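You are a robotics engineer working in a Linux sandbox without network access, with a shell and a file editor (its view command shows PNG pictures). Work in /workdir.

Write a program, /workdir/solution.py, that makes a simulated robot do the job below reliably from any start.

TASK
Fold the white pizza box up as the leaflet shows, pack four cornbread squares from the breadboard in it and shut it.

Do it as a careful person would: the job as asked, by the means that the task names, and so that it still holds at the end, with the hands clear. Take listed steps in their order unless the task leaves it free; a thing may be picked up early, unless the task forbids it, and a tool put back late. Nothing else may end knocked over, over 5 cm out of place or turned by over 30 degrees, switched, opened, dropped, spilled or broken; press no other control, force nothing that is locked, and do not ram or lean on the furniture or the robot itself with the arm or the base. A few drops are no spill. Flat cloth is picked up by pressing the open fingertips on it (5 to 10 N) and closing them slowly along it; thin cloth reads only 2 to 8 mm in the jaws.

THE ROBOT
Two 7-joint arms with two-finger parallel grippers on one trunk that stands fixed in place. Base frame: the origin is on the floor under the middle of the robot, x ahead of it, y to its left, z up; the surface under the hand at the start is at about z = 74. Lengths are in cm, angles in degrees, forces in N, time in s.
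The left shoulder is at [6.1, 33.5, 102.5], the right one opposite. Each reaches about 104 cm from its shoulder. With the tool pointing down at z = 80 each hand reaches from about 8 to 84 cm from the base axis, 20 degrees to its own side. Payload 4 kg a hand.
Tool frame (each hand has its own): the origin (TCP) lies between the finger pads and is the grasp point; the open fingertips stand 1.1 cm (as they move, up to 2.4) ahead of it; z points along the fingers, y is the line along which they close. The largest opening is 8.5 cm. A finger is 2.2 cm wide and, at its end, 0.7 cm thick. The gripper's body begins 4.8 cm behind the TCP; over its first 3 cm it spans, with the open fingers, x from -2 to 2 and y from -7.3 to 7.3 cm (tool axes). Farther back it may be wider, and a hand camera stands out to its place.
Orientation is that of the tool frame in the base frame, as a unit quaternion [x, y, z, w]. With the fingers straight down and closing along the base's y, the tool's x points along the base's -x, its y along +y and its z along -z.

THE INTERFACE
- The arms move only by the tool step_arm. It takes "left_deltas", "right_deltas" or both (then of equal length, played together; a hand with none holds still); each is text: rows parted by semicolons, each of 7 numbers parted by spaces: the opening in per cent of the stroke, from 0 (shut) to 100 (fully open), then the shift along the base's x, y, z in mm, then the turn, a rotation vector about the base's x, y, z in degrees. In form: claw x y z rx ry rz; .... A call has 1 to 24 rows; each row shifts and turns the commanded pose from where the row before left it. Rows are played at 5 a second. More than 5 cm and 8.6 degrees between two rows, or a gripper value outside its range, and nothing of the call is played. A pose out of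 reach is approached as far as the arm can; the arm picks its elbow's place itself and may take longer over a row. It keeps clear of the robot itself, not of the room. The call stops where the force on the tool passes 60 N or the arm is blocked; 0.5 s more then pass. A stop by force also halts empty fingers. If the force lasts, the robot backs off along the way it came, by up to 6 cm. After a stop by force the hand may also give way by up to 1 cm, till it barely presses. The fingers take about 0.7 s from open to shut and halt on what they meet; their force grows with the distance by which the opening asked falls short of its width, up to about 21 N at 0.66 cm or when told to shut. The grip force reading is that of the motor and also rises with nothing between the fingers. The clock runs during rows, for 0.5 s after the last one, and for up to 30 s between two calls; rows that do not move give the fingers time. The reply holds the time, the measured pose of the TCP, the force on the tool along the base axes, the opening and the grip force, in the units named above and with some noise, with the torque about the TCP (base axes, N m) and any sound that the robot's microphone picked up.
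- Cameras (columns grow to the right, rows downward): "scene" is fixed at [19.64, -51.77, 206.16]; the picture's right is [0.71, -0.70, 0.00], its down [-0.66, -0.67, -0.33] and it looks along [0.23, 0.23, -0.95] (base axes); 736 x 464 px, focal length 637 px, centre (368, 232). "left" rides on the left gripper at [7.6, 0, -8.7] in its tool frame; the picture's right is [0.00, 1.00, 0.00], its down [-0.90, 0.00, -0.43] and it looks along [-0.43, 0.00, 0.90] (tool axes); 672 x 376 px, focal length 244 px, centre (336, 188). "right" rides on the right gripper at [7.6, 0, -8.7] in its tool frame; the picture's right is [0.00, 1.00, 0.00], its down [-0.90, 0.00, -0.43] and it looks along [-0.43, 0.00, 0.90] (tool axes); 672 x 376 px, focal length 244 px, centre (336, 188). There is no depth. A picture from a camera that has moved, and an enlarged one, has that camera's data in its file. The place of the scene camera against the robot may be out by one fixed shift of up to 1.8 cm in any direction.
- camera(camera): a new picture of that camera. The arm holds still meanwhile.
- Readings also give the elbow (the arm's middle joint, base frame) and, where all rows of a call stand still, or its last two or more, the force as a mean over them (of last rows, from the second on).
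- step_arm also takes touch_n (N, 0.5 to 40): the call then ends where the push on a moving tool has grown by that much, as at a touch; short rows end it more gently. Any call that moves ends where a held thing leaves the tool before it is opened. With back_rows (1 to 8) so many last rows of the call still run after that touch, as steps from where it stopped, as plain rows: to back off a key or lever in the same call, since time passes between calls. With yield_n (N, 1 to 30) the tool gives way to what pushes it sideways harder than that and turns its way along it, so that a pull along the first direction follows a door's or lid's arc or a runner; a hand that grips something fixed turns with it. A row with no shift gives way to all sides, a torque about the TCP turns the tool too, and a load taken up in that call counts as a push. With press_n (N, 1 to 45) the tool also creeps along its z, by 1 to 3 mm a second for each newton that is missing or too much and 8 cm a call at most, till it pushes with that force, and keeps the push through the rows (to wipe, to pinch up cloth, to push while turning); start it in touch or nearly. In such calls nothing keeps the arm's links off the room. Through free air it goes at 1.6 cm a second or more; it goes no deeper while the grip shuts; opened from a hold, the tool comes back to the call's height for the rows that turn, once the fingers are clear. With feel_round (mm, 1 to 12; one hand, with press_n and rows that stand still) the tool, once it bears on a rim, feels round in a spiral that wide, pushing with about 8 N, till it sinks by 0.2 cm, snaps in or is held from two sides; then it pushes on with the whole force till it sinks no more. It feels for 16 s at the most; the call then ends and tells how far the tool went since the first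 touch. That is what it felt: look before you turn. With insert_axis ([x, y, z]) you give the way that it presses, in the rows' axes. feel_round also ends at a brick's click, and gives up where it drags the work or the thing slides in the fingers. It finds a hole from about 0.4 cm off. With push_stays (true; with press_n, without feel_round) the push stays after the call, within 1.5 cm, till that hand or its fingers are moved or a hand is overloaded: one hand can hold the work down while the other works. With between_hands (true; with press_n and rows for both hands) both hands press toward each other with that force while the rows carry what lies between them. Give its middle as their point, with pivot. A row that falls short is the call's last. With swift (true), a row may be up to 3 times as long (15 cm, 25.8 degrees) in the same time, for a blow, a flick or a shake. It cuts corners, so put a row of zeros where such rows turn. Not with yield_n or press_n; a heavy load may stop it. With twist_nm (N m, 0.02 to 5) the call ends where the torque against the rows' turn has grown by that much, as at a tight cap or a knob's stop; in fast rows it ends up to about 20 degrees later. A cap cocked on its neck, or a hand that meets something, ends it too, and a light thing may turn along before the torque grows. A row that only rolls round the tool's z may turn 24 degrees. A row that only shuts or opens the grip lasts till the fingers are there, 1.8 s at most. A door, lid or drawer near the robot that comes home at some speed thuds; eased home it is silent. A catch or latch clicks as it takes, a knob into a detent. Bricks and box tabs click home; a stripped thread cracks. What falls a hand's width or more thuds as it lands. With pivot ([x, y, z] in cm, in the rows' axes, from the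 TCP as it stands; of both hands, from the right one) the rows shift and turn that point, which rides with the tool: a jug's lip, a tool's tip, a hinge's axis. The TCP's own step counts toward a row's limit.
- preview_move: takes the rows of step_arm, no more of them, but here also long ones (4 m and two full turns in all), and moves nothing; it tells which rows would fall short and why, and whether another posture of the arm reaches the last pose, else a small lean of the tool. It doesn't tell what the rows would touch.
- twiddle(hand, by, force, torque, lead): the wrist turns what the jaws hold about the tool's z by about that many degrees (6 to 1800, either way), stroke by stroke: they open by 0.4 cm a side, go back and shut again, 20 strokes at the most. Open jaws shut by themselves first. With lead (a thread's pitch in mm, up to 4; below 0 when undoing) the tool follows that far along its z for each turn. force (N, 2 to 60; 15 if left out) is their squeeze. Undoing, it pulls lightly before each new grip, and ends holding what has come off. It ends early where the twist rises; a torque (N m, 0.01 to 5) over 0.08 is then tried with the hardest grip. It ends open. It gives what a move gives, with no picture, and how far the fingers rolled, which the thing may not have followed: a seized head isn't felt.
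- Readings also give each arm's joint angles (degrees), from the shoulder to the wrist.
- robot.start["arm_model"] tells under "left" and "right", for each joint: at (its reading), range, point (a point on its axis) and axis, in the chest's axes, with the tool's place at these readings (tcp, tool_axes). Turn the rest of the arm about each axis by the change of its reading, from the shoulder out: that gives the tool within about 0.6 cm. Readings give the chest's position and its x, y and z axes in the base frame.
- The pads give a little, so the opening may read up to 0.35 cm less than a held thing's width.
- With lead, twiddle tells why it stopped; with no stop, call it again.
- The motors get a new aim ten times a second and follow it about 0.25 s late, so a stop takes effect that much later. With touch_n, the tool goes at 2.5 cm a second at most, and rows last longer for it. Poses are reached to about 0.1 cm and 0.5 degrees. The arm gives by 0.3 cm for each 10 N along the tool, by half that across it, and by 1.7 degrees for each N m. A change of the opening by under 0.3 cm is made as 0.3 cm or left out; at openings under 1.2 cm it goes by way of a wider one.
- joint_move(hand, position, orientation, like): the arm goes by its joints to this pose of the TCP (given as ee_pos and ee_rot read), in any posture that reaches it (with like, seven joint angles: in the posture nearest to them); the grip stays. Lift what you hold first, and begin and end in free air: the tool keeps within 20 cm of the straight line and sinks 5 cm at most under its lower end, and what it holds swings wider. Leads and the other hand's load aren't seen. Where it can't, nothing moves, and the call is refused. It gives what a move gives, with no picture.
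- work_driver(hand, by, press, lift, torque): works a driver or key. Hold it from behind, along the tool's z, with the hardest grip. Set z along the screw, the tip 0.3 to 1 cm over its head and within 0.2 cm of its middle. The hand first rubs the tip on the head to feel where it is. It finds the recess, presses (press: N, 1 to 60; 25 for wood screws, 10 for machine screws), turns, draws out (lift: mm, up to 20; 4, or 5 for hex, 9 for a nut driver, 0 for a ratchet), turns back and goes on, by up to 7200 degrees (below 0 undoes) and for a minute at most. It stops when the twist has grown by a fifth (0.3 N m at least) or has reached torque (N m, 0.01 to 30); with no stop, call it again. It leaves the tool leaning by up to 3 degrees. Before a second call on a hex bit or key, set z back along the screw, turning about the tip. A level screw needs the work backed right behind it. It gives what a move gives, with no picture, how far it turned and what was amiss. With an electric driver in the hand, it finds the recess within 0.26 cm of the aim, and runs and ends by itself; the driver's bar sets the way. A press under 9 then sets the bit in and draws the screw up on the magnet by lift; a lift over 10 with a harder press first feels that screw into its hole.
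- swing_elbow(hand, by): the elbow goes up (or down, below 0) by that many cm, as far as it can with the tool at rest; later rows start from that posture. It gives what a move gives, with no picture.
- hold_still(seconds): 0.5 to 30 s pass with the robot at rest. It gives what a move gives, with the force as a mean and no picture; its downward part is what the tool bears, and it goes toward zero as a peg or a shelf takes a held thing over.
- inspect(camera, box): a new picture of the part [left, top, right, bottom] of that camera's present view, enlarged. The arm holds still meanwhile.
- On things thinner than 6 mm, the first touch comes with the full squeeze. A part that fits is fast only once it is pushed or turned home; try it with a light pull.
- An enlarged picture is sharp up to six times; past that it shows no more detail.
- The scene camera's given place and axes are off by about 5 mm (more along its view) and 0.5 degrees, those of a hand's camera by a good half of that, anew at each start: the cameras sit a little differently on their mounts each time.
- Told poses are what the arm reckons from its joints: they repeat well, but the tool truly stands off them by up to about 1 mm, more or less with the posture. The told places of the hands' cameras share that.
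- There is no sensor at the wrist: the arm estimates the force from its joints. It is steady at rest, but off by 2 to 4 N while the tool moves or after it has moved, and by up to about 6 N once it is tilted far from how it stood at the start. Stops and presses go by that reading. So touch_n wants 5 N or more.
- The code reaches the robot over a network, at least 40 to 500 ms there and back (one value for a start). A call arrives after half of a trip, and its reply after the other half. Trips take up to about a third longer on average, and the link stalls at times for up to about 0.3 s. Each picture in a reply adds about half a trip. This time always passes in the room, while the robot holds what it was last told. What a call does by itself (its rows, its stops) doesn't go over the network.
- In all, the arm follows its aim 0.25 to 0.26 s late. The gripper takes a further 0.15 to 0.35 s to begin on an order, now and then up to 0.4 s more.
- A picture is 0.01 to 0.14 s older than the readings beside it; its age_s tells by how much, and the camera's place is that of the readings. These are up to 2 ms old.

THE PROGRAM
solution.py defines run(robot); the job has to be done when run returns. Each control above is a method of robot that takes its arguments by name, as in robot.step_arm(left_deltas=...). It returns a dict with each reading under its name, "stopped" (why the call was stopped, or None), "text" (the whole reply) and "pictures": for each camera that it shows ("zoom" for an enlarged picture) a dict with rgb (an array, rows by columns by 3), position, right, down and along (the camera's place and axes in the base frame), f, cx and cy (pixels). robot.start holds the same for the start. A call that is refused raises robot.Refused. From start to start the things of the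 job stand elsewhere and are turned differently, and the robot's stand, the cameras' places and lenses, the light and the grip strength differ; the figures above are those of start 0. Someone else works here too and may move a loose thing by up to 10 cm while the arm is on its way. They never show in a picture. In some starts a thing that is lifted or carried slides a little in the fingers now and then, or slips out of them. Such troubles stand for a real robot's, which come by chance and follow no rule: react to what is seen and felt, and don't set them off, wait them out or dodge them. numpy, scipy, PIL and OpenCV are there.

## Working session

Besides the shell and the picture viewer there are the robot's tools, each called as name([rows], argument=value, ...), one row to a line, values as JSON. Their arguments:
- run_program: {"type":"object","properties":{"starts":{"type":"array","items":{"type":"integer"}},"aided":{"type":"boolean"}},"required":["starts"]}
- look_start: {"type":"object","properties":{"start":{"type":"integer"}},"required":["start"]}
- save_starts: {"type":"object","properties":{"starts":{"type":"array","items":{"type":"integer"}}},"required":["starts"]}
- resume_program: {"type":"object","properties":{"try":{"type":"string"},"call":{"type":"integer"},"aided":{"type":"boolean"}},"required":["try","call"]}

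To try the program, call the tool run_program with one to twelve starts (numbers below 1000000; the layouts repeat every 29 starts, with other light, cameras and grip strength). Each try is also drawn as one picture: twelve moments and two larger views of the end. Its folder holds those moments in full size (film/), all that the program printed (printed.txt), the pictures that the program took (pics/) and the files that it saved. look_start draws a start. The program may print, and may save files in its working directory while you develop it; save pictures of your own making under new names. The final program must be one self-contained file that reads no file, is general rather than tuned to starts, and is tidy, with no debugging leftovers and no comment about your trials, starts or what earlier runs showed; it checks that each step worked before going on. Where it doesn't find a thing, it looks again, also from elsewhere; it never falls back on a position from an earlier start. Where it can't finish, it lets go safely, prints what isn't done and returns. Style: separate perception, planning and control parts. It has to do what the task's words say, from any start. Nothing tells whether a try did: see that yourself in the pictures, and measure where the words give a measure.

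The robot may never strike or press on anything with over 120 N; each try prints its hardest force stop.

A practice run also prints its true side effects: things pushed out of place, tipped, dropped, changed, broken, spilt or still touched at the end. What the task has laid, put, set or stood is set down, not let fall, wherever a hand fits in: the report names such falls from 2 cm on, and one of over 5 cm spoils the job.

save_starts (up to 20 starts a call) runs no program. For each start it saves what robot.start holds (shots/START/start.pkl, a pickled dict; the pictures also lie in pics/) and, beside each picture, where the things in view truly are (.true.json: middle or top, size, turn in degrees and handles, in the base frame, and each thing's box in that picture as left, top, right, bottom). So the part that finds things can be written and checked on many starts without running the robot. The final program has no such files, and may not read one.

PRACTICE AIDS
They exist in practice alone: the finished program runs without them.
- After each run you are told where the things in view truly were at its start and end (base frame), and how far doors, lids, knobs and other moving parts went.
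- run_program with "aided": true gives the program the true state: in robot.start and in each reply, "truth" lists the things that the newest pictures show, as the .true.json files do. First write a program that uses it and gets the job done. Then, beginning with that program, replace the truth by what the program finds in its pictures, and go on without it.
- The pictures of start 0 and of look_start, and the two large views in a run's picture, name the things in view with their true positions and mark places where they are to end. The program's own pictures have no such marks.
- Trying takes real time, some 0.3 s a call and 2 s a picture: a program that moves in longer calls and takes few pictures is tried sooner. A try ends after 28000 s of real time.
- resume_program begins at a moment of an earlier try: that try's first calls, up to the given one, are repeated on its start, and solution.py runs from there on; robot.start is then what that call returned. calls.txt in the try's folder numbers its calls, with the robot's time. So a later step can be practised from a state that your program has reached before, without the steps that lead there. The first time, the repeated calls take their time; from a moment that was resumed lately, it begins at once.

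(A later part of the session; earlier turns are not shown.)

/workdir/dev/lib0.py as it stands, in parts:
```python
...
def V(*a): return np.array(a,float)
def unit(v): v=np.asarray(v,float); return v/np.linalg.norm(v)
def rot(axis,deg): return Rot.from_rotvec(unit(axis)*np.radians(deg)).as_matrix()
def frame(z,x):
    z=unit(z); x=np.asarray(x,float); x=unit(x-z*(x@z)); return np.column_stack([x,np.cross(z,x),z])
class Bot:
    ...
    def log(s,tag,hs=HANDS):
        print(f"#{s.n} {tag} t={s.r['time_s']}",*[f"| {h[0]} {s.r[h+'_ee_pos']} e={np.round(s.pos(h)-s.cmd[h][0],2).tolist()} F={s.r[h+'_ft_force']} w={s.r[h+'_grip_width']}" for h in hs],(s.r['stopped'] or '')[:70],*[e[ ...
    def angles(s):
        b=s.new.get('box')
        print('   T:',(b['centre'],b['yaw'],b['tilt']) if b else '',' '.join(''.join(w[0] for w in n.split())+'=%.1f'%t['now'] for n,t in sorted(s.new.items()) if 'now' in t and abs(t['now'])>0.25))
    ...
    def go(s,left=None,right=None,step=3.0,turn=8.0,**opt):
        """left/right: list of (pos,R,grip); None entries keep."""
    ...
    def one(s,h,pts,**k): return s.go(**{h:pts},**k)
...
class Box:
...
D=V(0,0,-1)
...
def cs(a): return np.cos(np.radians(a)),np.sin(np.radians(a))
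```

run_program(starts=[1], aided=true)

```text
start 1: the program ran to its end; ended at 19 s after 9 calls; force stops 0; side effects: none; picture: runs/014_start1/film.png
truly, at the start (base frame, cm): white pizza box middle [60.8, -18.3, 74.1], turned 166.0 degrees; cornbread square middle [68.2, 7.6, 76.5], turned 90.0 degrees; white pizza box inside top [60.7, -18.4, 74.3], turned 166.0 degrees; cornbread square middle [59.3, 15.9, 76.5], turned 91.0 degrees; cornbread square middle [59.0, 7.9, 76.5], turned 87.0 degrees; cornbread square middle [68.5, 15.6, 76.5], turned 85.0 degrees; white pizza box right side middle [50.0, -15.6, 74.1], turned to 0.0 degrees (shut 90.0, open 0.0); white pizza box right back ear middle [47.2, -26.8, 74.1], turned to 0.0 degrees (shut 90.0, open 0.0); white pizza box back wall middle [57.9, -29.5, 74.1], turned to -0.0 degrees (shut 90.0, open 0.0); white pizza box right front ear middle [52.9, -4.2, 74.1], turned to -0.0 degrees (shut 90.0, open 0.0); white pizza box front wall middle [63.6, -7.0, 74.1], turned to -0.0 degrees (shut 90.0, open 0.0); white pizza box right lid wing middle [45.3, -38.2, 74.1], turned to 0.0 degrees (shut 90.0, open 0.0); napkin middle [60.7, 32.2, 75.8], its own corners [[64.8, 34.4, 74.1], [70.3, 28.4, 74.1], [62.2, 23.3, 74.1], [49.6, 41.0, 74.1]], 29% lying open; white pizza box wall top middle [64.3, -4.3, 74.1], turned to -0.0 degrees (shut 90.0, open 0.0); white pizza box left side middle [71.5, -21.0, 74.1], turned to 0.0 degrees (shut 90.0, open 0.0); white pizza box lid middle [55.2, -40.3, 74.1], turned to 0.0 degrees (shut 90.0, open 0.0)
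truly, at the end (base frame, cm): white pizza box middle [51.4, -20.1, 74.2], turned 165.0 degrees; cornbread square middle [68.2, 7.6, 76.5], turned 90.0 degrees; white pizza box inside top [51.4, -20.3, 74.3], turned 165.0 degrees; cornbread square middle [59.3, 15.9, 76.5], turned 91.0 degrees; cornbread square middle [59.0, 7.9, 76.5], turned 87.0 degrees; cornbread square middle [68.5, 15.6, 76.5], turned 85.0 degrees; white pizza box back wall middle [48.3, -31.4, 74.2], turned to 0.0 degrees (shut 90.0, open 0.0); white pizza box right back ear middle [37.6, -28.3, 74.2], turned to 0.0 degrees (shut 90.0, open 0.0); white pizza box right side middle [40.7, -17.2, 74.2], turned to 0.0 degrees (shut 90.0, open 0.0); white pizza box left back ear middle [59.0, -34.3, 74.2], turned to 0.0 degrees (shut 90.0, open 0.0); white pizza box left side middle [62.1, -23.1, 74.2], turned to 0.0 degrees (shut 90.0, open 0.0); white pizza box lid middle [45.4, -42.1, 74.2], turned to -0.0 degrees (shut 90.0, open 0.0); white pizza box right lid wing middle [35.5, -39.7, 74.2], turned to 0.0 degrees (shut 90.0, open 0.0); white pizza box front wall middle [54.5, -8.9, 74.2], turned to 0.0 degrees (shut 90.0, open 0.0); white pizza box right front ear middle [43.8, -5.9, 74.2], turned to 0.0 degrees (shut 90.0, open 0.0); white pizza box wall top middle [55.3, -6.3, 74.2], turned to -0.0 degrees (shut 90.0, open 0.0)
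truly, parts that move: white pizza box right side turns from 90 (shut) to 0 (open) degrees: 0 at the start, 0 to 0 on the way, 0 at the end; white pizza box right back ear turns from 90 (shut) to 0 (open) degrees: 0 at the start, 0 to 0 on the way, 0 at the end; white pizza box back wall turns from 90 (shut) to 0 (open) degrees: -0 at the start, -0 to -0 on the way, 0 at the end; white pizza box right front ear turns from 90 (shut) to 0 (open) degrees: -0 at the start, -0 to -0 on the way, 0 at the end; white pizza box front wall turns from 90 (shut) to 0 (open) degrees: -0 at the start, -0 to -0 on the way, 0 at the end; white pizza box right lid wing turns from 90 (shut) to 0 (open) degrees: 0 at the start, 0 to 0 on the way, 0 at the end; white pizza box wall top turns from 90 (shut) to 0 (open) degrees: -0 at the start, -0 to -0 on the way, -0 at the end; white pizza box left side turns from 90 (shut) to 0 (open) degrees: 0 at the start, 0 to 0 on the way, 0 at the end
   T: ([60.8, -18.3, 74.1], 166.0, 0) 
#4 press t=9.5 | r [59.85, -22.19, 75.34] e=[0.02, -0.01, 0.34] F=[-2.3, 2.2, 2.5] w=8.56 
   T: ([60.8, -18.3, 74.1], 166.0, 0) 
#5 shift t=12.3 | r [50.12, -25.12, 75.34] e=[0.29, 0.06, 0.34] F=[1.5, 3.1, 2.9] w=8.56 
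   T: ([53.1, -20.0, 74.1], 167.0, 0) 
#6 turn t=14.7 | r [49.75, -25.19, 75.34] e=[0.19, 0.04, 0.34] F=[-0.7, 1.6, 6.1] w=8.56 
   T: ([53.0, -20.0, 74.1], 167.0, 0) 
[ 48.8 -21.3  74. ] 191.0
#7 press t=15.7 | r [49.74, -25.19, 75.33] e=[0.18, 0.04, 0.73] F=[-2.1, 0.7, 12.1] w=8.56 
#8 turn t=18.1 | r [46.33, -25.11, 75.16] e=[0.5, 0.07, 0.56] F=[5.4, 1.1, 7.1] w=8.76 
   T: ([51.6, -20.1, 74.1], 165.0, 0) 
[ 46.8 -21.3  74. ] 166.0
   T: ([51.4, -20.1, 74.2], 165.0, 0)
```

```bash
cd /workdir
cat > dev/m1.py <<'EOF'

UP=V(0,0,1); EX=V(1,0,0); EY=V(0,1,0)
SHOULDER={'left':V(6.1,33.5,102.5),'right':V(6.1,-33.5,102.5)}
OTHER={'left':'right','right':'left'}
TIP=2.4; PAD=0.6; SAFE=92.0
def wrap(a): return (a+180)%360-180
def azim(v): return np.degrees(np.arctan2(v[1],v[0]))
def tool(x,lean=None,deg=0):
    R=frame(D,x)
    return R if not deg else rot(np.cross(UP,lean),deg)@R
def swing_twist(R):
    ax=np.cross(D,R[:,2]); n=np.linalg.norm(ax)
    sw=ax/n*np.arctan2(n,D@R[:,2]) if n>1e-6 else np.zeros(3)
    return sw,azim(Rot.from_rotvec(-sw).as_matrix()@R[:,0])
def roll_of(h,p,R): return wrap(swing_twist(R)[1]-azim(p-22*R[:,2]-SHOULDER[h]))
def tip_len(w): return 1.1+1.3*(np.sqrt(5.71**2-(0.1+w/2-0.6)**2)-4.31)/(5.69-4.31) if 0 else np.interp(w,[0,2,3.5,5.1,6.5,7.5,8.5],[2.4,2.38,2.27,2.05,1.75,1.45,1.1])
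def at(B,p,R,off=(0,0,TIP),g=0):
    Rw=B.R@R; return (B.p(*p)-Rw@V(*off),Rw,g)
def route(b,h,goal,z=SAFE):
    p0,R0=b.cmd[h]; p1,R1,g=goal
    s0,t0=swing_twist(R0); s1,t1=swing_twist(R1)
    a0=azim(p0-22*R0[:,2]-SHOULDER[h]); a1=azim(p1-22*R1[:,2]-SHOULDER[h])
    r0=wrap(t0-a0); j7=b.r[h+'_joint angles'][6]*(-1 if h=='left' else 1)
    if abs(r0-j7)>180: r0+=360*np.sign(j7-r0)
    t0=a0+r0; t1=a1+wrap(t1-a1)
    q0=V(p0[0],p0[1],max(p0[2],z)); q1=V(p1[0],p1[1],max(p1[2],z))
    n=int(np.ceil(max(np.linalg.norm(q1-q0)/4.5,(abs(t1-t0)+np.degrees(np.linalg.norm(s1-s0)))/8,1)))
    pts=[(q0,R0,None)]
    for k in range(1,n+1):
        u=k/n; c,s=cs(t0+u*(t1-t0))
        pts.append((q0+u*(q1-q0),Rot.from_rotvec(s0+u*(s1-s0)).as_matrix()@frame(D,[c,s,0]),g))
    return pts+[goal]
def travel(b,z=SAFE,**goals):
    return b.go(**{h:route(b,h,g,z) for h,g in goals.items()},step=4.6,turn=8.3)
def park(h): return (V(42,30 if h=='left' else -48,98),frame(D,EX),0)
def see(b):
    t=b.new['box']; ya=t['yaw']
    es=[]
    for n,off in (('right side',-90),('left side',90),('back wall',0),('front wall',180)):
        if n in b.new: es.append(wrap(azim(b.new[n]['axis'])-off-ya))
    return Box(t['centre'][0],t['centre'][1],ya+(np.mean(es+[0])))
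def flip_for(h,B,p,x):
    """x or -x, whichever keeps the wrist roll nearer the middle."""
    return min((x,-x),key=lambda d:abs(roll_of(h,B.p(*p),B.R@tool(d))))
def hold_pose(B,p,lean,deg,z):
    return at(B,(p[0],p[1],z),tool(-lean,lean,deg),(-0.9,0,TIP))
def hold(b,h,B,p,lean,deg=30,depth=1.2):
    b.one(h,[hold_pose(B,p,lean,deg,0.9)],step=2); b.one(h,[hold_pose(B,p,lean,deg,0.3-depth)]*2,step=0.4); b.log('hold',[h])
class Fold:
    def __init__(s,B,hinge,out,length,cam):
        s.B=B; s.o=V(hinge[0],hinge[1],0); s.out=out; s.L=length; s.cam=cam
        s.side=-np.sign(tool(cam)[:,1]@out)
    def P(s,x,z,deg=0):
        return at(s.B,s.o+s.out*x+UP*z,tool(s.cam,s.out,deg),(0,s.side*PAD,TIP))
    def face(s,th,r,deg=0):
        c,n=cs(th); return s.P(r*c+0.15*n,0.15+r*n-0.15*c,deg)
def edge_lift(b,h,f,top=62,pre=1.6):
    L=f.L
    b.one(h,[f.P(L+1.0,0.6)],step=2)
    b.one(h,[f.P(L+1.0,-0.25),f.P(L-pre,-0.25),f.P(L-pre,0.1)],step=0.25); b.log('edge',[h])
    pts=[]
    for th in np.arange(3,top+1,3):
        c,s=cs(th); pts.append(f.P(L*c-np.interp(th,[30,65],[pre,0.5*pre]),0.1+L*s))
    b.one(h,pts); b.log('lifted',[h]); b.angles()
    b.one(h,[f.P(L*0.75,L*0.95),f.P(L+1.8,L*0.8),f.P(L+1.8,0.5)],step=1); b.angles()
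def push_over(b,h,f,top,lean=0):
    L=f.L; r=L-0.9
    pts=[f.P(L+0.6,0.5)]
    for th in np.arange(30,90,6):
        c,s=cs(th); pts.append(f.P(L*c+0.15*s+np.interp(th,[30,80,90],[0.5,0.5,0]),np.interp(th,[30,60,90],[0.6,r-1.1,r])))
    pts+=[f.face(th,r,lean*(th-90)/(top-90)) for th in np.linspace(90,top,10)]
    b.one(h,pts+[pts[-1]]); b.log('over',[h]); b.angles()
    p,R,_=pts[-1]
    b.one(h,[(p+UP*1.5+f.B.R@f.out*0.8,R,0),(p+UP*6+f.B.R@f.out*2,R,0)],step=1); b.angles()
def fold_side(b,B,sx,h,y=0):
    o=OTHER[h]; out=EX*sx
    toward=B.R.T@unit((SHOULDER[o]-B.c)*[1,1,0])
    lean=unit(toward-out*max(0,toward@out+0.1))
    cam=flip_for(h,B,(sx*14,y,0),EY)
    if cam@lean>0.5 and abs(roll_of(h,B.p(sx*14,y,0),B.R@tool(-cam)))<135: cam=-cam
    f=Fold(B,(sx*8.65,y),out,4.95,cam); hp=V(-sx*2,y,0)+lean*2.5
    print('lean',lean,'cam',cam)
    travel(b,**{h:f.P(6,3),o:hold_pose(B,hp,lean,32,3)}); b.log('above')
    hold(b,o,B,hp,lean,32)
    edge_lift(b,h,f); push_over(b,h,f,137,10)
    b.one(o,[hold_pose(B,hp,lean,32,1)],step=0.5); b.one(o,[hold_pose(B,hp,lean,32,9)])
def carry(b,h,B,sx,y,via,lean=10):
    out=EX*sx; cam=flip_for(h,B,(sx*9,y,0),EY); R=tool(cam,out,lean); c,s=cs(90-lean)
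    def G(B,r,g): return at(B,(sx*(8.65+r*c),y,0.15+r*s),R,g=g)
    travel(b,**{h:G(B,8,50)})
    b.one(h,[G(B,2.2,50)],step=1.5); b.one(h,[G(B,2.2,0)]*3); b.log('grip',[h]); b.angles()
    pts=[]; A=B
    for N in via:
        n=int(np.ceil(max(np.linalg.norm(N.c-A.c)/1.5,abs(wrap(N.yaw-A.yaw))/4,1)))
        pts+=[G(Box(*(A.c+(N.c-A.c)*k/n)[:2],A.yaw+wrap(N.yaw-A.yaw)*k/n),2.2,0) for k in range(1,n+1)]; A=N
    b.one(h,pts); b.log('carried',[h]); b.angles()
    b.one(h,[G(A,2.2,40)]*3); b.one(h,[G(A,9,40)],step=1.5); b.angles()
def fold_ear(b,h,B,sx,sy,top=152):
    hinge=V(sx*8.9,sy*8.82,0); cam=V(0,sy,0)
    if abs(roll_of(h,B.p(*hinge),B.R@tool(cam)))>110: cam=-cam
    R=tool(cam)
    def E(th,gap=0,r=4.3,z=2.2):
        c,s=cs(th); d=V(-sx*s,sy*c,0); n=V(sx*c,sy*s,0)
        half=abs(n[0])*1.25+abs(n[1])*0.8
        return at(B,hinge+d*r+n*(0.15+max(half,abs(n[0])*0.6+abs(n[1])*1.1)+gap)+UP*z,R)
    travel(b,z=86,**{h:E(0,1.8,z=7)})
    b.one(h,[E(0,1.8)]+[E(th) for th in np.linspace(0,top,19)]+[E(top)],step=2.5); b.log('ear',[h]); b.angles()
    b.one(h,[E(top-12),E(top-30,z=4),E(top-45,z=7.5)],step=1.5); b.angles()
EOF
cat > dev/e8.py <<'EOF'
def run(robot):
    b=Bot(robot); B=see(b); edge=24
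    sx=1 if B.yaw%360>130 else -1
    fold_side(b,B,sx,'right')
    travel(b,left=park('left')); b.cam('scene'); B=see(b)
    W=Box(edge+17,-20,180)
    carry(b,'right',B,sx,4,[Box(W.c[0]+3,W.c[1],B.yaw),W])
    travel(b,right=park('right')); b.cam('scene'); B=see(b)
    fold_side(b,B,-sx,'right')
    travel(b,left=park('left'),right=park('right')); b.cam('scene')
EOF
./mk dev/lib0.py dev/m1.py dev/e8.py; python3 -m py_compile solution.py
```

```text
(no output)
```

run_program(starts=[1], aided=true)

```text
start 1: the program ran to its end; ended at 83 s after 36 calls; force stops 0; side effects: none; picture: runs/015_start1/film.png
truly, at the start (base frame, cm): white pizza box middle [60.8, -18.3, 74.1], turned 166.0 degrees; cornbread square middle [68.2, 7.6, 76.5], turned 90.0 degrees; white pizza box inside top [60.7, -18.4, 74.3], turned 166.0 degrees; cornbread square middle [59.3, 15.9, 76.5], turned 91.0 degrees; cornbread square middle [59.0, 7.9, 76.5], turned 87.0 degrees; cornbread square middle [68.5, 15.6, 76.5], turned 85.0 degrees; white pizza box right side middle [50.0, -15.6, 74.1], turned to 0.0 degrees (shut 90.0, open 0.0); white pizza box right back ear middle [47.2, -26.8, 74.1], turned to 0.0 degrees (shut 90.0, open 0.0); white pizza box back wall middle [57.9, -29.5, 74.1], turned to -0.0 degrees (shut 90.0, open 0.0); white pizza box right front ear middle [52.9, -4.2, 74.1], turned to -0.0 degrees (shut 90.0, open 0.0); white pizza box front wall middle [63.6, -7.0, 74.1], turned to -0.0 degrees (shut 90.0, open 0.0); white pizza box right lid wing middle [45.3, -38.2, 74.1], turned to 0.0 degrees (shut 90.0, open 0.0); napkin middle [60.7, 32.2, 75.8], its own corners [[64.8, 34.4, 74.1], [70.3, 28.4, 74.1], [62.2, 23.3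, 74.1], [49.6, 41.0, 74.1]], 29% lying open; white pizza box wall top middle [64.3, -4.3, 74.1], turned to -0.0 degrees (shut 90.0, open 0.0); white pizza box left side middle [71.5, -21.0, 74.1], turned to 0.0 degrees (shut 90.0, open 0.0); white pizza box lid middle [55.2, -40.3, 74.1], turned to 0.0 degrees (shut 90.0, open 0.0)
truly, at the end (base frame, cm): white pizza box middle [60.8, -18.3, 74.1], turned 166.0 degrees; cornbread square middle [68.2, 7.6, 76.5], turned 90.0 degrees; white pizza box inside top [60.7, -18.4, 74.3], turned 166.0 degrees; cornbread square middle [59.3, 15.9, 76.5], turned 91.0 degrees; cornbread square middle [59.0, 7.9, 76.5], turned 87.0 degrees; cornbread square middle [68.5, 15.6, 76.5], turned 85.0 degrees; white pizza box front wall middle [63.6, -7.0, 74.1], turned to -0.0 degrees (shut 90.0, open 0.0); white pizza box wall top middle [64.3, -4.3, 74.1], turned to -0.0 degrees (shut 90.0, open 0.0); white pizza box left side middle [71.5, -21.0, 74.1], turned to 0.0 degrees (shut 90.0, open 0.0); white pizza box right side middle [50.0, -15.6, 74.1], turned to 0.0 degrees (shut 90.0, open 0.0); white pizza box inner wall middle [64.9, -1.6, 74.1], turned to -0.0 degrees (shut 90.0, open 0.0); white pizza box left front ear middle [74.4, -9.6, 74.1], turned to -0.0 degrees (shut 90.0, open 0.0); white pizza box right front ear middle [52.9, -4.2, 74.1], turned to -0.0 degrees (shut 90.0, open 0.0); white pizza box back wall middle [57.9, -29.5, 74.1], turned to -0.0 degrees (shut 90.0, open 0.0); white pizza box left back ear middle [68.7, -32.2, 74.1], turned to 0.0 degrees (shut 90.0, open 0.0); white pizza box right back ear middle [47.2, -26.8, 74.1], turned to 0.0 degrees (shut 90.0, open 0.0)
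truly, parts that move: white pizza box right side turns from 90 (shut) to 0 (open) degrees: 0 at the start, 0 to 0 on the way, 0 at the end; white pizza box right back ear turns from 90 (shut) to 0 (open) degrees: 0 at the start, 0 to 0 on the way, 0 at the end; white pizza box back wall turns from 90 (shut) to 0 (open) degrees: -0 at the start, -0 to -0 on the way, -0 at the end; white pizza box right front ear turns from 90 (shut) to 0 (open) degrees: -0 at the start, -0 to -0 on the way, -0 at the end; white pizza box front wall turns from 90 (shut) to 0 (open) degrees: -0 at the start, -0 to -0 on the way, -0 at the end; white pizza box right lid wing turns from 90 (shut) to 0 (open) degrees: 0 at the start, 0 to 0 on the way, 0 at the end; white pizza box wall top turns from 90 (shut) to 0 (open) degrees: -0 at the start, -0 to -0 on the way, -0 at the end; white pizza box left side turns from 90 (shut) to 0 (open) degrees: 0 at the start, 0 to 0 on the way, 0 at the end
lean [-0.19888251 -0.98002334  0.        ] cam [0. 1. 0.]
#2 above t=8.1 | l [63.0, -13.89, 92.8] e=[-1.03, 2.17, 13.29] F=[-1.7, -0.4, -0.1] w=0.0 | r [47.26, -15.75, 82.01] e=[1.26, -1.12, 2.61] F=[-1.2, 0.9, -2.5] w=0.0 
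#4 hold t=10.9 | l [63.05, -13.86, 88.88] e=[-0.98, 2.2, 13.27] F=[-1.3, -1.3, 2.6] w=0.0 
#6 edge t=15.9 | r [49.77, -16.45, 79.11] e=[1.2, -1.18, 2.61] F=[-1.1, 2.0, -3.5] w=0.0 
#7 lifted t=20.5 | r [51.56, -16.87, 83.4] e=[1.25, -1.17, 2.61] F=[-1.4, 3.1, -4.3] w=0.0 
   T: ([60.8, -18.3, 74.1], 166.0, 0) 
   T: ([60.8, -18.3, 74.1], 166.0, 0) 
#9 over t=28.2 | r [55.38, -17.82, 81.83] e=[1.18, -1.16, 2.55] F=[0.3, 0.4, -1.6] w=0.0 
   T: ([60.8, -18.3, 74.1], 166.0, 0) 
   T: ([60.8, -18.3, 74.1], 166.0, 0) 
   T: ([60.8, -18.3, 74.1], 166.0, 0) 
#18 grip t=43.5 | r [51.84, -21.03, 81.23] e=[1.17, -1.12, 2.55] F=[0.0, -0.8, -2.6] w=0.0 
   T: ([60.8, -18.3, 74.1], 166.0, 0) 
#19 carried t=47.4 | r [32.76, -25.11, 81.29] e=[1.21, -1.11, 2.61] F=[-0.7, 2.1, -1.7] w=0.0 
   T: ([60.8, -18.3, 74.1], 166.0, 0) 
   T: ([60.8, -18.3, 74.1], 166.0, 0) 
   T: ([60.8, -18.3, 74.1], 166.0, 0) 
lean [ 0.87016245 -0.49276497  0.        ] cam [-0. -1. -0.]
#24 above t=56.9 | l [62.75, -14.11, 95.31] e=[6.08, 1.64, 15.8] F=[-0.8, 0.2, 2.6] w=0.0 | r [46.47, -46.54, 99.98] e=[-29.13, -24.57, 20.58] F=[-1.0, 0.8, -2.1] w=0.0  left hand out of reach, approached as far as the arm can: row 2 (row 2: joint 4 at its end (1 is at the shoulder); short by 4.1 cm and 4.0 degrees)
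#26 hold t=59.6 | l [62.7, -14.1, 91.4] e=[6.03, 1.65, 15.79] F=[-1.5, 1.1, 1.7] w=0.0 
#28 edge t=65.4 | r [43.93, -45.84, 97.16] e=[-29.1, -24.51, 20.66] F=[0.3, 0.7, -1.3] w=0.0 
#29 lifted t=70.0 | r [42.19, -45.42, 101.44] e=[-29.1, -24.52, 20.65] F=[-0.5, 0.2, -2.5] w=0.0 
   T: ([60.8, -18.3, 74.1], 166.0, 0) 
   T: ([60.8, -18.3, 74.1], 166.0, 0) 
#31 over t=77.8 | r [38.42, -44.43, 99.88] e=[-28.98, -24.49, 20.6] F=[-1.1, 1.7, -0.9] w=0.0 
   T: ([60.8, -18.3, 74.1], 166.0, 0) 
   T: ([60.8, -18.3, 74.1], 166.0, 0) 
   T: ([60.8, -18.3, 74.1], 166.0, 0)
```

```bash
cd /workdir && ls && cat dev/lib0.py
```

```text
__pycache__
dev
mk
pics
runs
shots
solution.py
start0
tools
work
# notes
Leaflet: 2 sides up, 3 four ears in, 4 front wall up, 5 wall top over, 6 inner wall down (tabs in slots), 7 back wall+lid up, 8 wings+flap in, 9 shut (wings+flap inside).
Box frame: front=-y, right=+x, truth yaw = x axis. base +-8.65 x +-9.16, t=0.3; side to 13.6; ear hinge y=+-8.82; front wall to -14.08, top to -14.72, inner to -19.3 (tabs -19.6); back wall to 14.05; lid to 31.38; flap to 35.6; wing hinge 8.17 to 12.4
Gripper (Robotiq 2F85, tool frame, shut): pads z -1.5..2.3(2.4), x+-1.1, y+-0.7; finger backs to z=1.7,y+-1.25,x+-0.75; linkage (y+-2.9,z-2.2)->(y+-6.2,z-6.5), x+-1.7; body r 3.7 from z=-10; camera cube x 6.5..9.8,z -11.6..-8.4; block x -5.3..-3,z -12.2..-8.4; vision module x 4..9,y+-5,z-16..-13
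step_arm gives no pictures. truth limited to ~16 things. dev: ./mk dev/lib0.py dev/eN.py -> solution.py ; tools/mont.py out cols scale files
import numpy as np, json, pickle
from scipy.spatial.transform import Rotation as Rot
HANDS=('left','right')
TABLE=74.0
def V(*a): return np.array(a,float)
def unit(v): v=np.asarray(v,float); return v/np.linalg.norm(v)
def rot(axis,deg): return Rot.from_rotvec(unit(axis)*np.radians(deg)).as_matrix()
def frame(z,x):
    z=unit(z); x=np.asarray(x,float); x=unit(x-z*(x@z)); return np.column_stack([x,np.cross(z,x),z])
class Bot:
    def __init__(s,robot):
        s.robot=robot; s.n=0; s.take(robot.start); s.cmd={}; s.grip={}
        for h in HANDS: s.sync(h); s.grip[h]=min(100,max(0,s.r[h+'_grip_width']/8.5*100)); s.grip[h]=0 if s.grip[h]<3 else s.grip[h]
        s.truth={}; s.note(robot.start)
    def take(s,r):
        if 'left_ee_pos' not in r: r=s.robot.hold_still(seconds=0.5); s.n+=1
        s.r=r
    def pos(s,h): return np.array(s.r[h+'_ee_pos'])
    def R(s,h): return Rot.from_quat(s.r[h+'_ee_rot']).as_matrix()
    def F(s,h): return np.array(s.r[h+'_ft_force'])
    def sync(s,h): s.cmd[h]=(s.pos(h),s.R(h))
    def call(s,name,**k):
        r=getattr(s.robot,name)(**k); s.n+=1
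        if 'left_ee_pos' in r: s.r=r
        s.note(r); return r
    def note(s,r):
        s.new={}
        for t in r.get('truth') or []:
            n=t['name'].replace('white pizza box','').strip() or 'box'
            s.truth[n]=t; s.new[n]=t
    def extra(s):
        return [l for l in s.r['text'].split('\n') if not l.startswith(('left_','right_','chest','time_s')) and 'joints allow' not in l]
    def log(s,tag,hs=HANDS):
        print(f"#{s.n} {tag} t={s.r['time_s']}",*[f"| {h[0]} {s.r[h+'_ee_pos']} e={np.round(s.pos(h)-s.cmd[h][0],2).tolist()} F={s.r[h+'_ft_force']} w={s.r[h+'_grip_width']}" for h in hs],(s.r['stopped'] or '')[:70],*[e[:200] for e in s.extra() if not e.startswith('stopped')])
    def angles(s):
        b=s.new.get('box')
        print('   T:',(b['centre'],b['yaw'],b['tilt']) if b else '',' '.join(''.join(w[0] for w in n.split())+'=%.1f'%t['now'] for n,t in sorted(s.new.items()) if 'now' in t and abs(t['now'])>0.25))
    def cam(s,c):
        r=s.call('camera',camera=c); s.angles(); return r['pictures'][c]
    def zoom(s,c,box):
        r=s.call('inspect',camera=c,box=[int(v) for v in box]); s.angles(); return r['pictures']['zoom']
    def go(s,left=None,right=None,step=3.0,turn=8.0,**opt):
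        """left/right: list of (pos,R,grip); None entries keep."""
        W={h:w for h,w in (('left',left),('right',right)) if w is not None}
        rows={h:[] for h in W}; cur={h:(*s.cmd[h],s.grip[h]) for h in W}; ends=[]
        for i in range(max(len(w) for w in W.values())):
            seg={}; n=1
            for h,w in W.items():
                p,R,g=w[min(i,len(w)-1)]; p0,R0,g0=cur[h]
                p=p0 if p is None else np.asarray(p,float); R=R0 if R is None else R; g=g0 if g is None else g
                rv=np.degrees(Rot.from_matrix(R@R0.T).as_rotvec())
                n=max(n,int(np.ceil(np.linalg.norm(p-p0)/step-1e-6)),int(np.ceil(np.linalg.norm(rv)/turn-1e-6)))
                seg[h]=(p0,R0,p-p0,rv,g); cur[h]=(p,R,g)
            for k in range(n):
                e={}
                for h,(p0,R0,d,rv,g) in seg.items():
                    rows[h].append('%.2f %.3f %.3f %.3f %.4f %.4f %.4f'%(g,*(d*10/n),*(rv/n)))
                    e[h]=(p0+d*(k+1)/n,Rot.from_rotvec(np.radians(rv)*(k+1)/n).as_matrix()@R0,g)
                ends.append(e)
        for a in range(0,len(ends),24):
            r=s.call('step_arm',**{h+'_deltas':'; '.join(rows[h][a:a+24]) for h in W},**opt)
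            e=ends[min(a+24,len(ends))-1]
            for h in W: s.cmd[h]=e[h][:2]; s.grip[h]=e[h][2]
            if r['stopped'] or 'press_n' in opt:
                for h in W: s.sync(h)
                if r['stopped']: break
        return r
    def one(s,h,pts,**k): return s.go(**{h:pts},**k)
    def jm(s,h,p,R,like=None):
        k={'like':list(like)} if like is not None else {}
        s.call('joint_move',hand=h,position=[float(v) for v in p],orientation=Rot.from_matrix(R).as_quat().tolist(),**k); s.sync(h)
class Box:
    def __init__(s,x,y,yaw): s.c=V(x,y,TABLE); s.yaw=yaw; s.R=rot([0,0,1],yaw)
    def p(s,x,y,z): return s.c+s.R@V(x,y,z)
    def d(s,x,y,z): return s.R@V(x,y,z)
def proj(p,X):
    d=np.asarray(X)-p['position']; z=d@p['along']
    return np.stack([p['cx']+p['f']*(d@p['right'])/z,p['cy']+p['f']*(d@p['down'])/z],-1)

D=V(0,0,-1)
def tipP(p,R,off=(0,0,2.4)): return p-R@V(*off)
def cs(a): return np.cos(np.radians(a)),np.sin(np.radians(a))
```

```bash
cd /workdir && cat dev/m1.py dev/e8.py tools/kin.py && ls tools dev && ls -d */ && ls tries 2>/dev/null | tail
```

```text
UP=V(0,0,1); EX=V(1,0,0); EY=V(0,1,0)
SHOULDER={'left':V(6.1,33.5,102.5),'right':V(6.1,-33.5,102.5)}
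OTHER={'left':'right','right':'left'}
TIP=2.4; PAD=0.6; SAFE=92.0
def wrap(a): return (a+180)%360-180
def azim(v): return np.degrees(np.arctan2(v[1],v[0]))
def tool(x,lean=None,deg=0):
    R=frame(D,x)
    return R if not deg else rot(np.cross(UP,lean),deg)@R
def swing_twist(R):
    ax=np.cross(D,R[:,2]); n=np.linalg.norm(ax)
    sw=ax/n*np.arctan2(n,D@R[:,2]) if n>1e-6 else np.zeros(3)
    return sw,azim(Rot.from_rotvec(-sw).as_matrix()@R[:,0])
def roll_of(h,p,R): return wrap(swing_twist(R)[1]-azim(p-22*R[:,2]-SHOULDER[h]))
def tip_len(w): return 1.1+1.3*(np.sqrt(5.71**2-(0.1+w/2-0.6)**2)-4.31)/(5.69-4.31) if 0 else np.interp(w,[0,2,3.5,5.1,6.5,7.5,8.5],[2.4,2.38,2.27,2.05,1.75,1.45,1.1])
def at(B,p,R,off=(0,0,TIP),g=0):
    Rw=B.R@R; return (B.p(*p)-Rw@V(*off),Rw,g)
def route(b,h,goal,z=SAFE):
    p0,R0=b.cmd[h]; p1,R1,g=goal
    s0,t0=swing_twist(R0); s1,t1=swing_twist(R1)
    a0=azim(p0-22*R0[:,2]-SHOULDER[h]); a1=azim(p1-22*R1[:,2]-SHOULDER[h])
    r0=wrap(t0-a0); j7=b.r[h+'_joint angles'][6]*(-1 if h=='left' else 1)
    if abs(r0-j7)>180: r0+=360*np.sign(j7-r0)
    t0=a0+r0; t1=a1+wrap(t1-a1)
    q0=V(p0[0],p0[1],max(p0[2],z)); q1=V(p1[0],p1[1],max(p1[2],z))
    n=int(np.ceil(max(np.linalg.norm(q1-q0)/4.5,(abs(t1-t0)+np.degrees(np.linalg.norm(s1-s0)))/8,1)))
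    pts=[(q0,R0,None)]
    for k in range(1,n+1):
        u=k/n; c,s=cs(t0+u*(t1-t0))
        pts.append((q0+u*(q1-q0),Rot.from_rotvec(s0+u*(s1-s0)).as_matrix()@frame(D,[c,s,0]),g))
    return pts+[goal]
def travel(b,z=SAFE,**goals):
    return b.go(**{h:route(b,h,g,z) for h,g in goals.items()},step=4.6,turn=8.3)
def park(h): return (V(42,30 if h=='left' else -48,98),frame(D,EX),0)
def see(b):
    t=b.new['box']; ya=t['yaw']
    es=[]
    for n,off in (('right side',-90),('left side',90),('back wall',0),('front wall',180)):
        if n in b.new: es.append(wrap(azim(b.new[n]['axis'])-off-ya))
    return Box(t['centre'][0],t['centre'][1],ya+(np.mean(es+[0])))
def flip_for(h,B,p,x):
    """x or -x, whichever keeps the wrist roll nearer the middle."""
    return min((x,-x),key=lambda d:abs(roll_of(h,B.p(*p),B.R@tool(d))))
def hold_pose(B,p,lean,deg,z):
    return at(B,(p[0],p[1],z),tool(-lean,lean,deg),(-0.9,0,TIP))
def hold(b,h,B,p,lean,deg=30,depth=1.2):
    b.one(h,[hold_pose(B,p,lean,deg,0.9)],step=2); b.one(h,[hold_pose(B,p,lean,deg,0.3-depth)]*2,step=0.4); b.log('hold',[h])
class Fold:
    def __init__(s,B,hinge,out,length,cam):
        s.B=B; s.o=V(hinge[0],hinge[1],0); s.out=out; s.L=length; s.cam=cam
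        s.side=-np.sign(tool(cam)[:,1]@out)
    def P(s,x,z,deg=0):
        return at(s.B,s.o+s.out*x+UP*z,tool(s.cam,s.out,deg),(0,s.side*PAD,TIP))
    def face(s,th,r,deg=0):
        c,n=cs(th); return s.P(r*c+0.15*n,0.15+r*n-0.15*c,deg)
def edge_lift(b,h,f,top=62,pre=1.6):
    L=f.L
    b.one(h,[f.P(L+1.0,0.6)],step=2)
    b.one(h,[f.P(L+1.0,-0.25),f.P(L-pre,-0.25),f.P(L-pre,0.1)],step=0.25); b.log('edge',[h])
    pts=[]
    for th in np.arange(3,top+1,3):
        c,s=cs(th); pts.append(f.P(L*c-np.interp(th,[30,65],[pre,0.5*pre]),0.1+L*s))
    b.one(h,pts); b.log('lifted',[h]); b.angles()
    b.one(h,[f.P(L*0.75,L*0.95),f.P(L+1.8,L*0.8),f.P(L+1.8,0.5)],step=1); b.angles()
def push_over(b,h,f,top,lean=0):
    L=f.L; r=L-0.9
    pts=[f.P(L+0.6,0.5)]
    for th in np.arange(30,90,6):
        c,s=cs(th); pts.append(f.P(L*c+0.15*s+np.interp(th,[30,80,90],[0.5,0.5,0]),np.interp(th,[30,60,90],[0.6,r-1.1,r])))
    pts+=[f.face(th,r,lean*(th-90)/(top-90)) for th in np.linspace(90,top,10)]
    b.one(h,pts+[pts[-1]]); b.log('over',[h]); b.angles()
    p,R,_=pts[-1]
    b.one(h,[(p+UP*1.5+f.B.R@f.out*0.8,R,0),(p+UP*6+f.B.R@f.out*2,R,0)],step=1); b.angles()
def fold_side(b,B,sx,h,y=0):
    o=OTHER[h]; out=EX*sx
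    toward=B.R.T@unit((SHOULDER[o]-B.c)*[1,1,0])
    lean=unit(toward-out*max(0,toward@out+0.1))
    cam=flip_for(h,B,(sx*14,y,0),EY)
    if cam@lean>0.5 and abs(roll_of(h,B.p(sx*14,y,0),B.R@tool(-cam)))<135: cam=-cam
    f=Fold(B,(sx*8.65,y),out,4.95,cam); hp=V(-sx*2,y,0)+lean*2.5
    print('lean',lean,'cam',cam)
    travel(b,**{h:f.P(6,3),o:hold_pose(B,hp,lean,32,3)}); b.log('above')
    hold(b,o,B,hp,lean,32)
    edge_lift(b,h,f); push_over(b,h,f,137,10)
    b.one(o,[hold_pose(B,hp,lean,32,1)],step=0.5); b.one(o,[hold_pose(B,hp,lean,32,9)])
def carry(b,h,B,sx,y,via,lean=10):
    out=EX*sx; cam=flip_for(h,B,(sx*9,y,0),EY); R=tool(cam,out,lean); c,s=cs(90-lean)
    def G(B,r,g): return at(B,(sx*(8.65+r*c),y,0.15+r*s),R,g=g)
    travel(b,**{h:G(B,8,50)})
    b.one(h,[G(B,2.2,50)],step=1.5); b.one(h,[G(B,2.2,0)]*3); b.log('grip',[h]); b.angles()
    pts=[]; A=B
    for N in via:
        n=int(np.ceil(max(np.linalg.norm(N.c-A.c)/1.5,abs(wrap(N.yaw-A.yaw))/4,1)))
        pts+=[G(Box(*(A.c+(N.c-A.c)*k/n)[:2],A.yaw+wrap(N.yaw-A.yaw)*k/n),2.2,0) for k in range(1,n+1)]; A=N
    b.one(h,pts); b.log('carried',[h]); b.angles()
    b.one(h,[G(A,2.2,40)]*3); b.one(h,[G(A,9,40)],step=1.5); b.angles()
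def fold_ear(b,h,B,sx,sy,top=152):
    hinge=V(sx*8.9,sy*8.82,0); cam=V(0,sy,0)
    if abs(roll_of(h,B.p(*hinge),B.R@tool(cam)))>110: cam=-cam
    R=tool(cam)
    def E(th,gap=0,r=4.3,z=2.2):
        c,s=cs(th); d=V(-sx*s,sy*c,0); n=V(sx*c,sy*s,0)
        half=abs(n[0])*1.25+abs(n[1])*0.8
        return at(B,hinge+d*r+n*(0.15+max(half,abs(n[0])*0.6+abs(n[1])*1.1)+gap)+UP*z,R)
    travel(b,z=86,**{h:E(0,1.8,z=7)})
    b.one(h,[E(0,1.8)]+[E(th) for th in np.linspace(0,top,19)]+[E(top)],step=2.5); b.log('ear',[h]); b.angles()
    b.one(h,[E(top-12),E(top-30,z=4),E(top-45,z=7.5)],step=1.5); b.angles()
def run(robot):
    b=Bot(robot); B=see(b); edge=24
    sx=1 if B.yaw%360>130 else -1
    fold_side(b,B,sx,'right')
    travel(b,left=park('left')); b.cam('scene'); B=see(b)
    W=Box(edge+17,-20,180)
    carry(b,'right',B,sx,4,[Box(W.c[0]+3,W.c[1],B.yaw),W])
    travel(b,right=park('right')); b.cam('scene'); B=see(b)
    fold_side(b,B,-sx,'right')
    travel(b,left=park('left'),right=park('right')); b.cam('scene')
import numpy as np,pickle
from scipy.spatial.transform import Rotation as Rot
from scipy.optimize import least_squares
M=pickle.load(open('/workdir/shots/0/start.pkl','rb'))['arm_model']; CH=np.array([0,0,102.47])
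def rod(a,t):
    K=np.array([[0,-a[2],a[1]],[a[2],0,-a[0]],[-a[1],a[0],0]]); return np.eye(3)+np.sin(t)*K+(1-np.cos(t))*K@K
def fk(h,q):
    m=M[h]; R=np.eye(3); t=np.zeros(3); pts=[]
    for a,p,q0,qi in zip(m['axis'],m['point'],m['at'],q):
        a=np.array(a)/np.linalg.norm(a); p=np.array(p); pts.append(R@p+t+CH)
        Ri=rod(a,np.radians(qi-q0)); t=t+R@(p-Ri@p); R=R@Ri
    return R@np.array(m['tcp'])+t+CH,R@np.array(m['tool_axes']).T,pts
def ik(h,p,R,q0=None):
    m=M[h]; lo,hi=np.array(m['range'],float).T
    if q0 is None: q0=np.array([0,30,-10,85,0,70,0.])
    def f(q):
        a,Ra,pts=fk(h,q); return np.r_[a-p,30*Rot.from_matrix(Ra@R.T).as_rotvec(),0.002*(q-q0)*[1,1,1,1,1,1,0.01]]
    s=least_squares(f,np.clip(q0,lo+1,hi-1),bounds=(lo,hi)); return s.x,np.linalg.norm(s.fun[:6])
dev:
e1.py
e2.py
e3.py
e4.py
e5.py
e6.py
e7.py
e8.py
lib0.py
m1.py

tools:
geo.py
kin.py
mont.py
rect.py
summ.py
__pycache__/
dev/
pics/
runs/
shots/
start0/
tools/
work/
```

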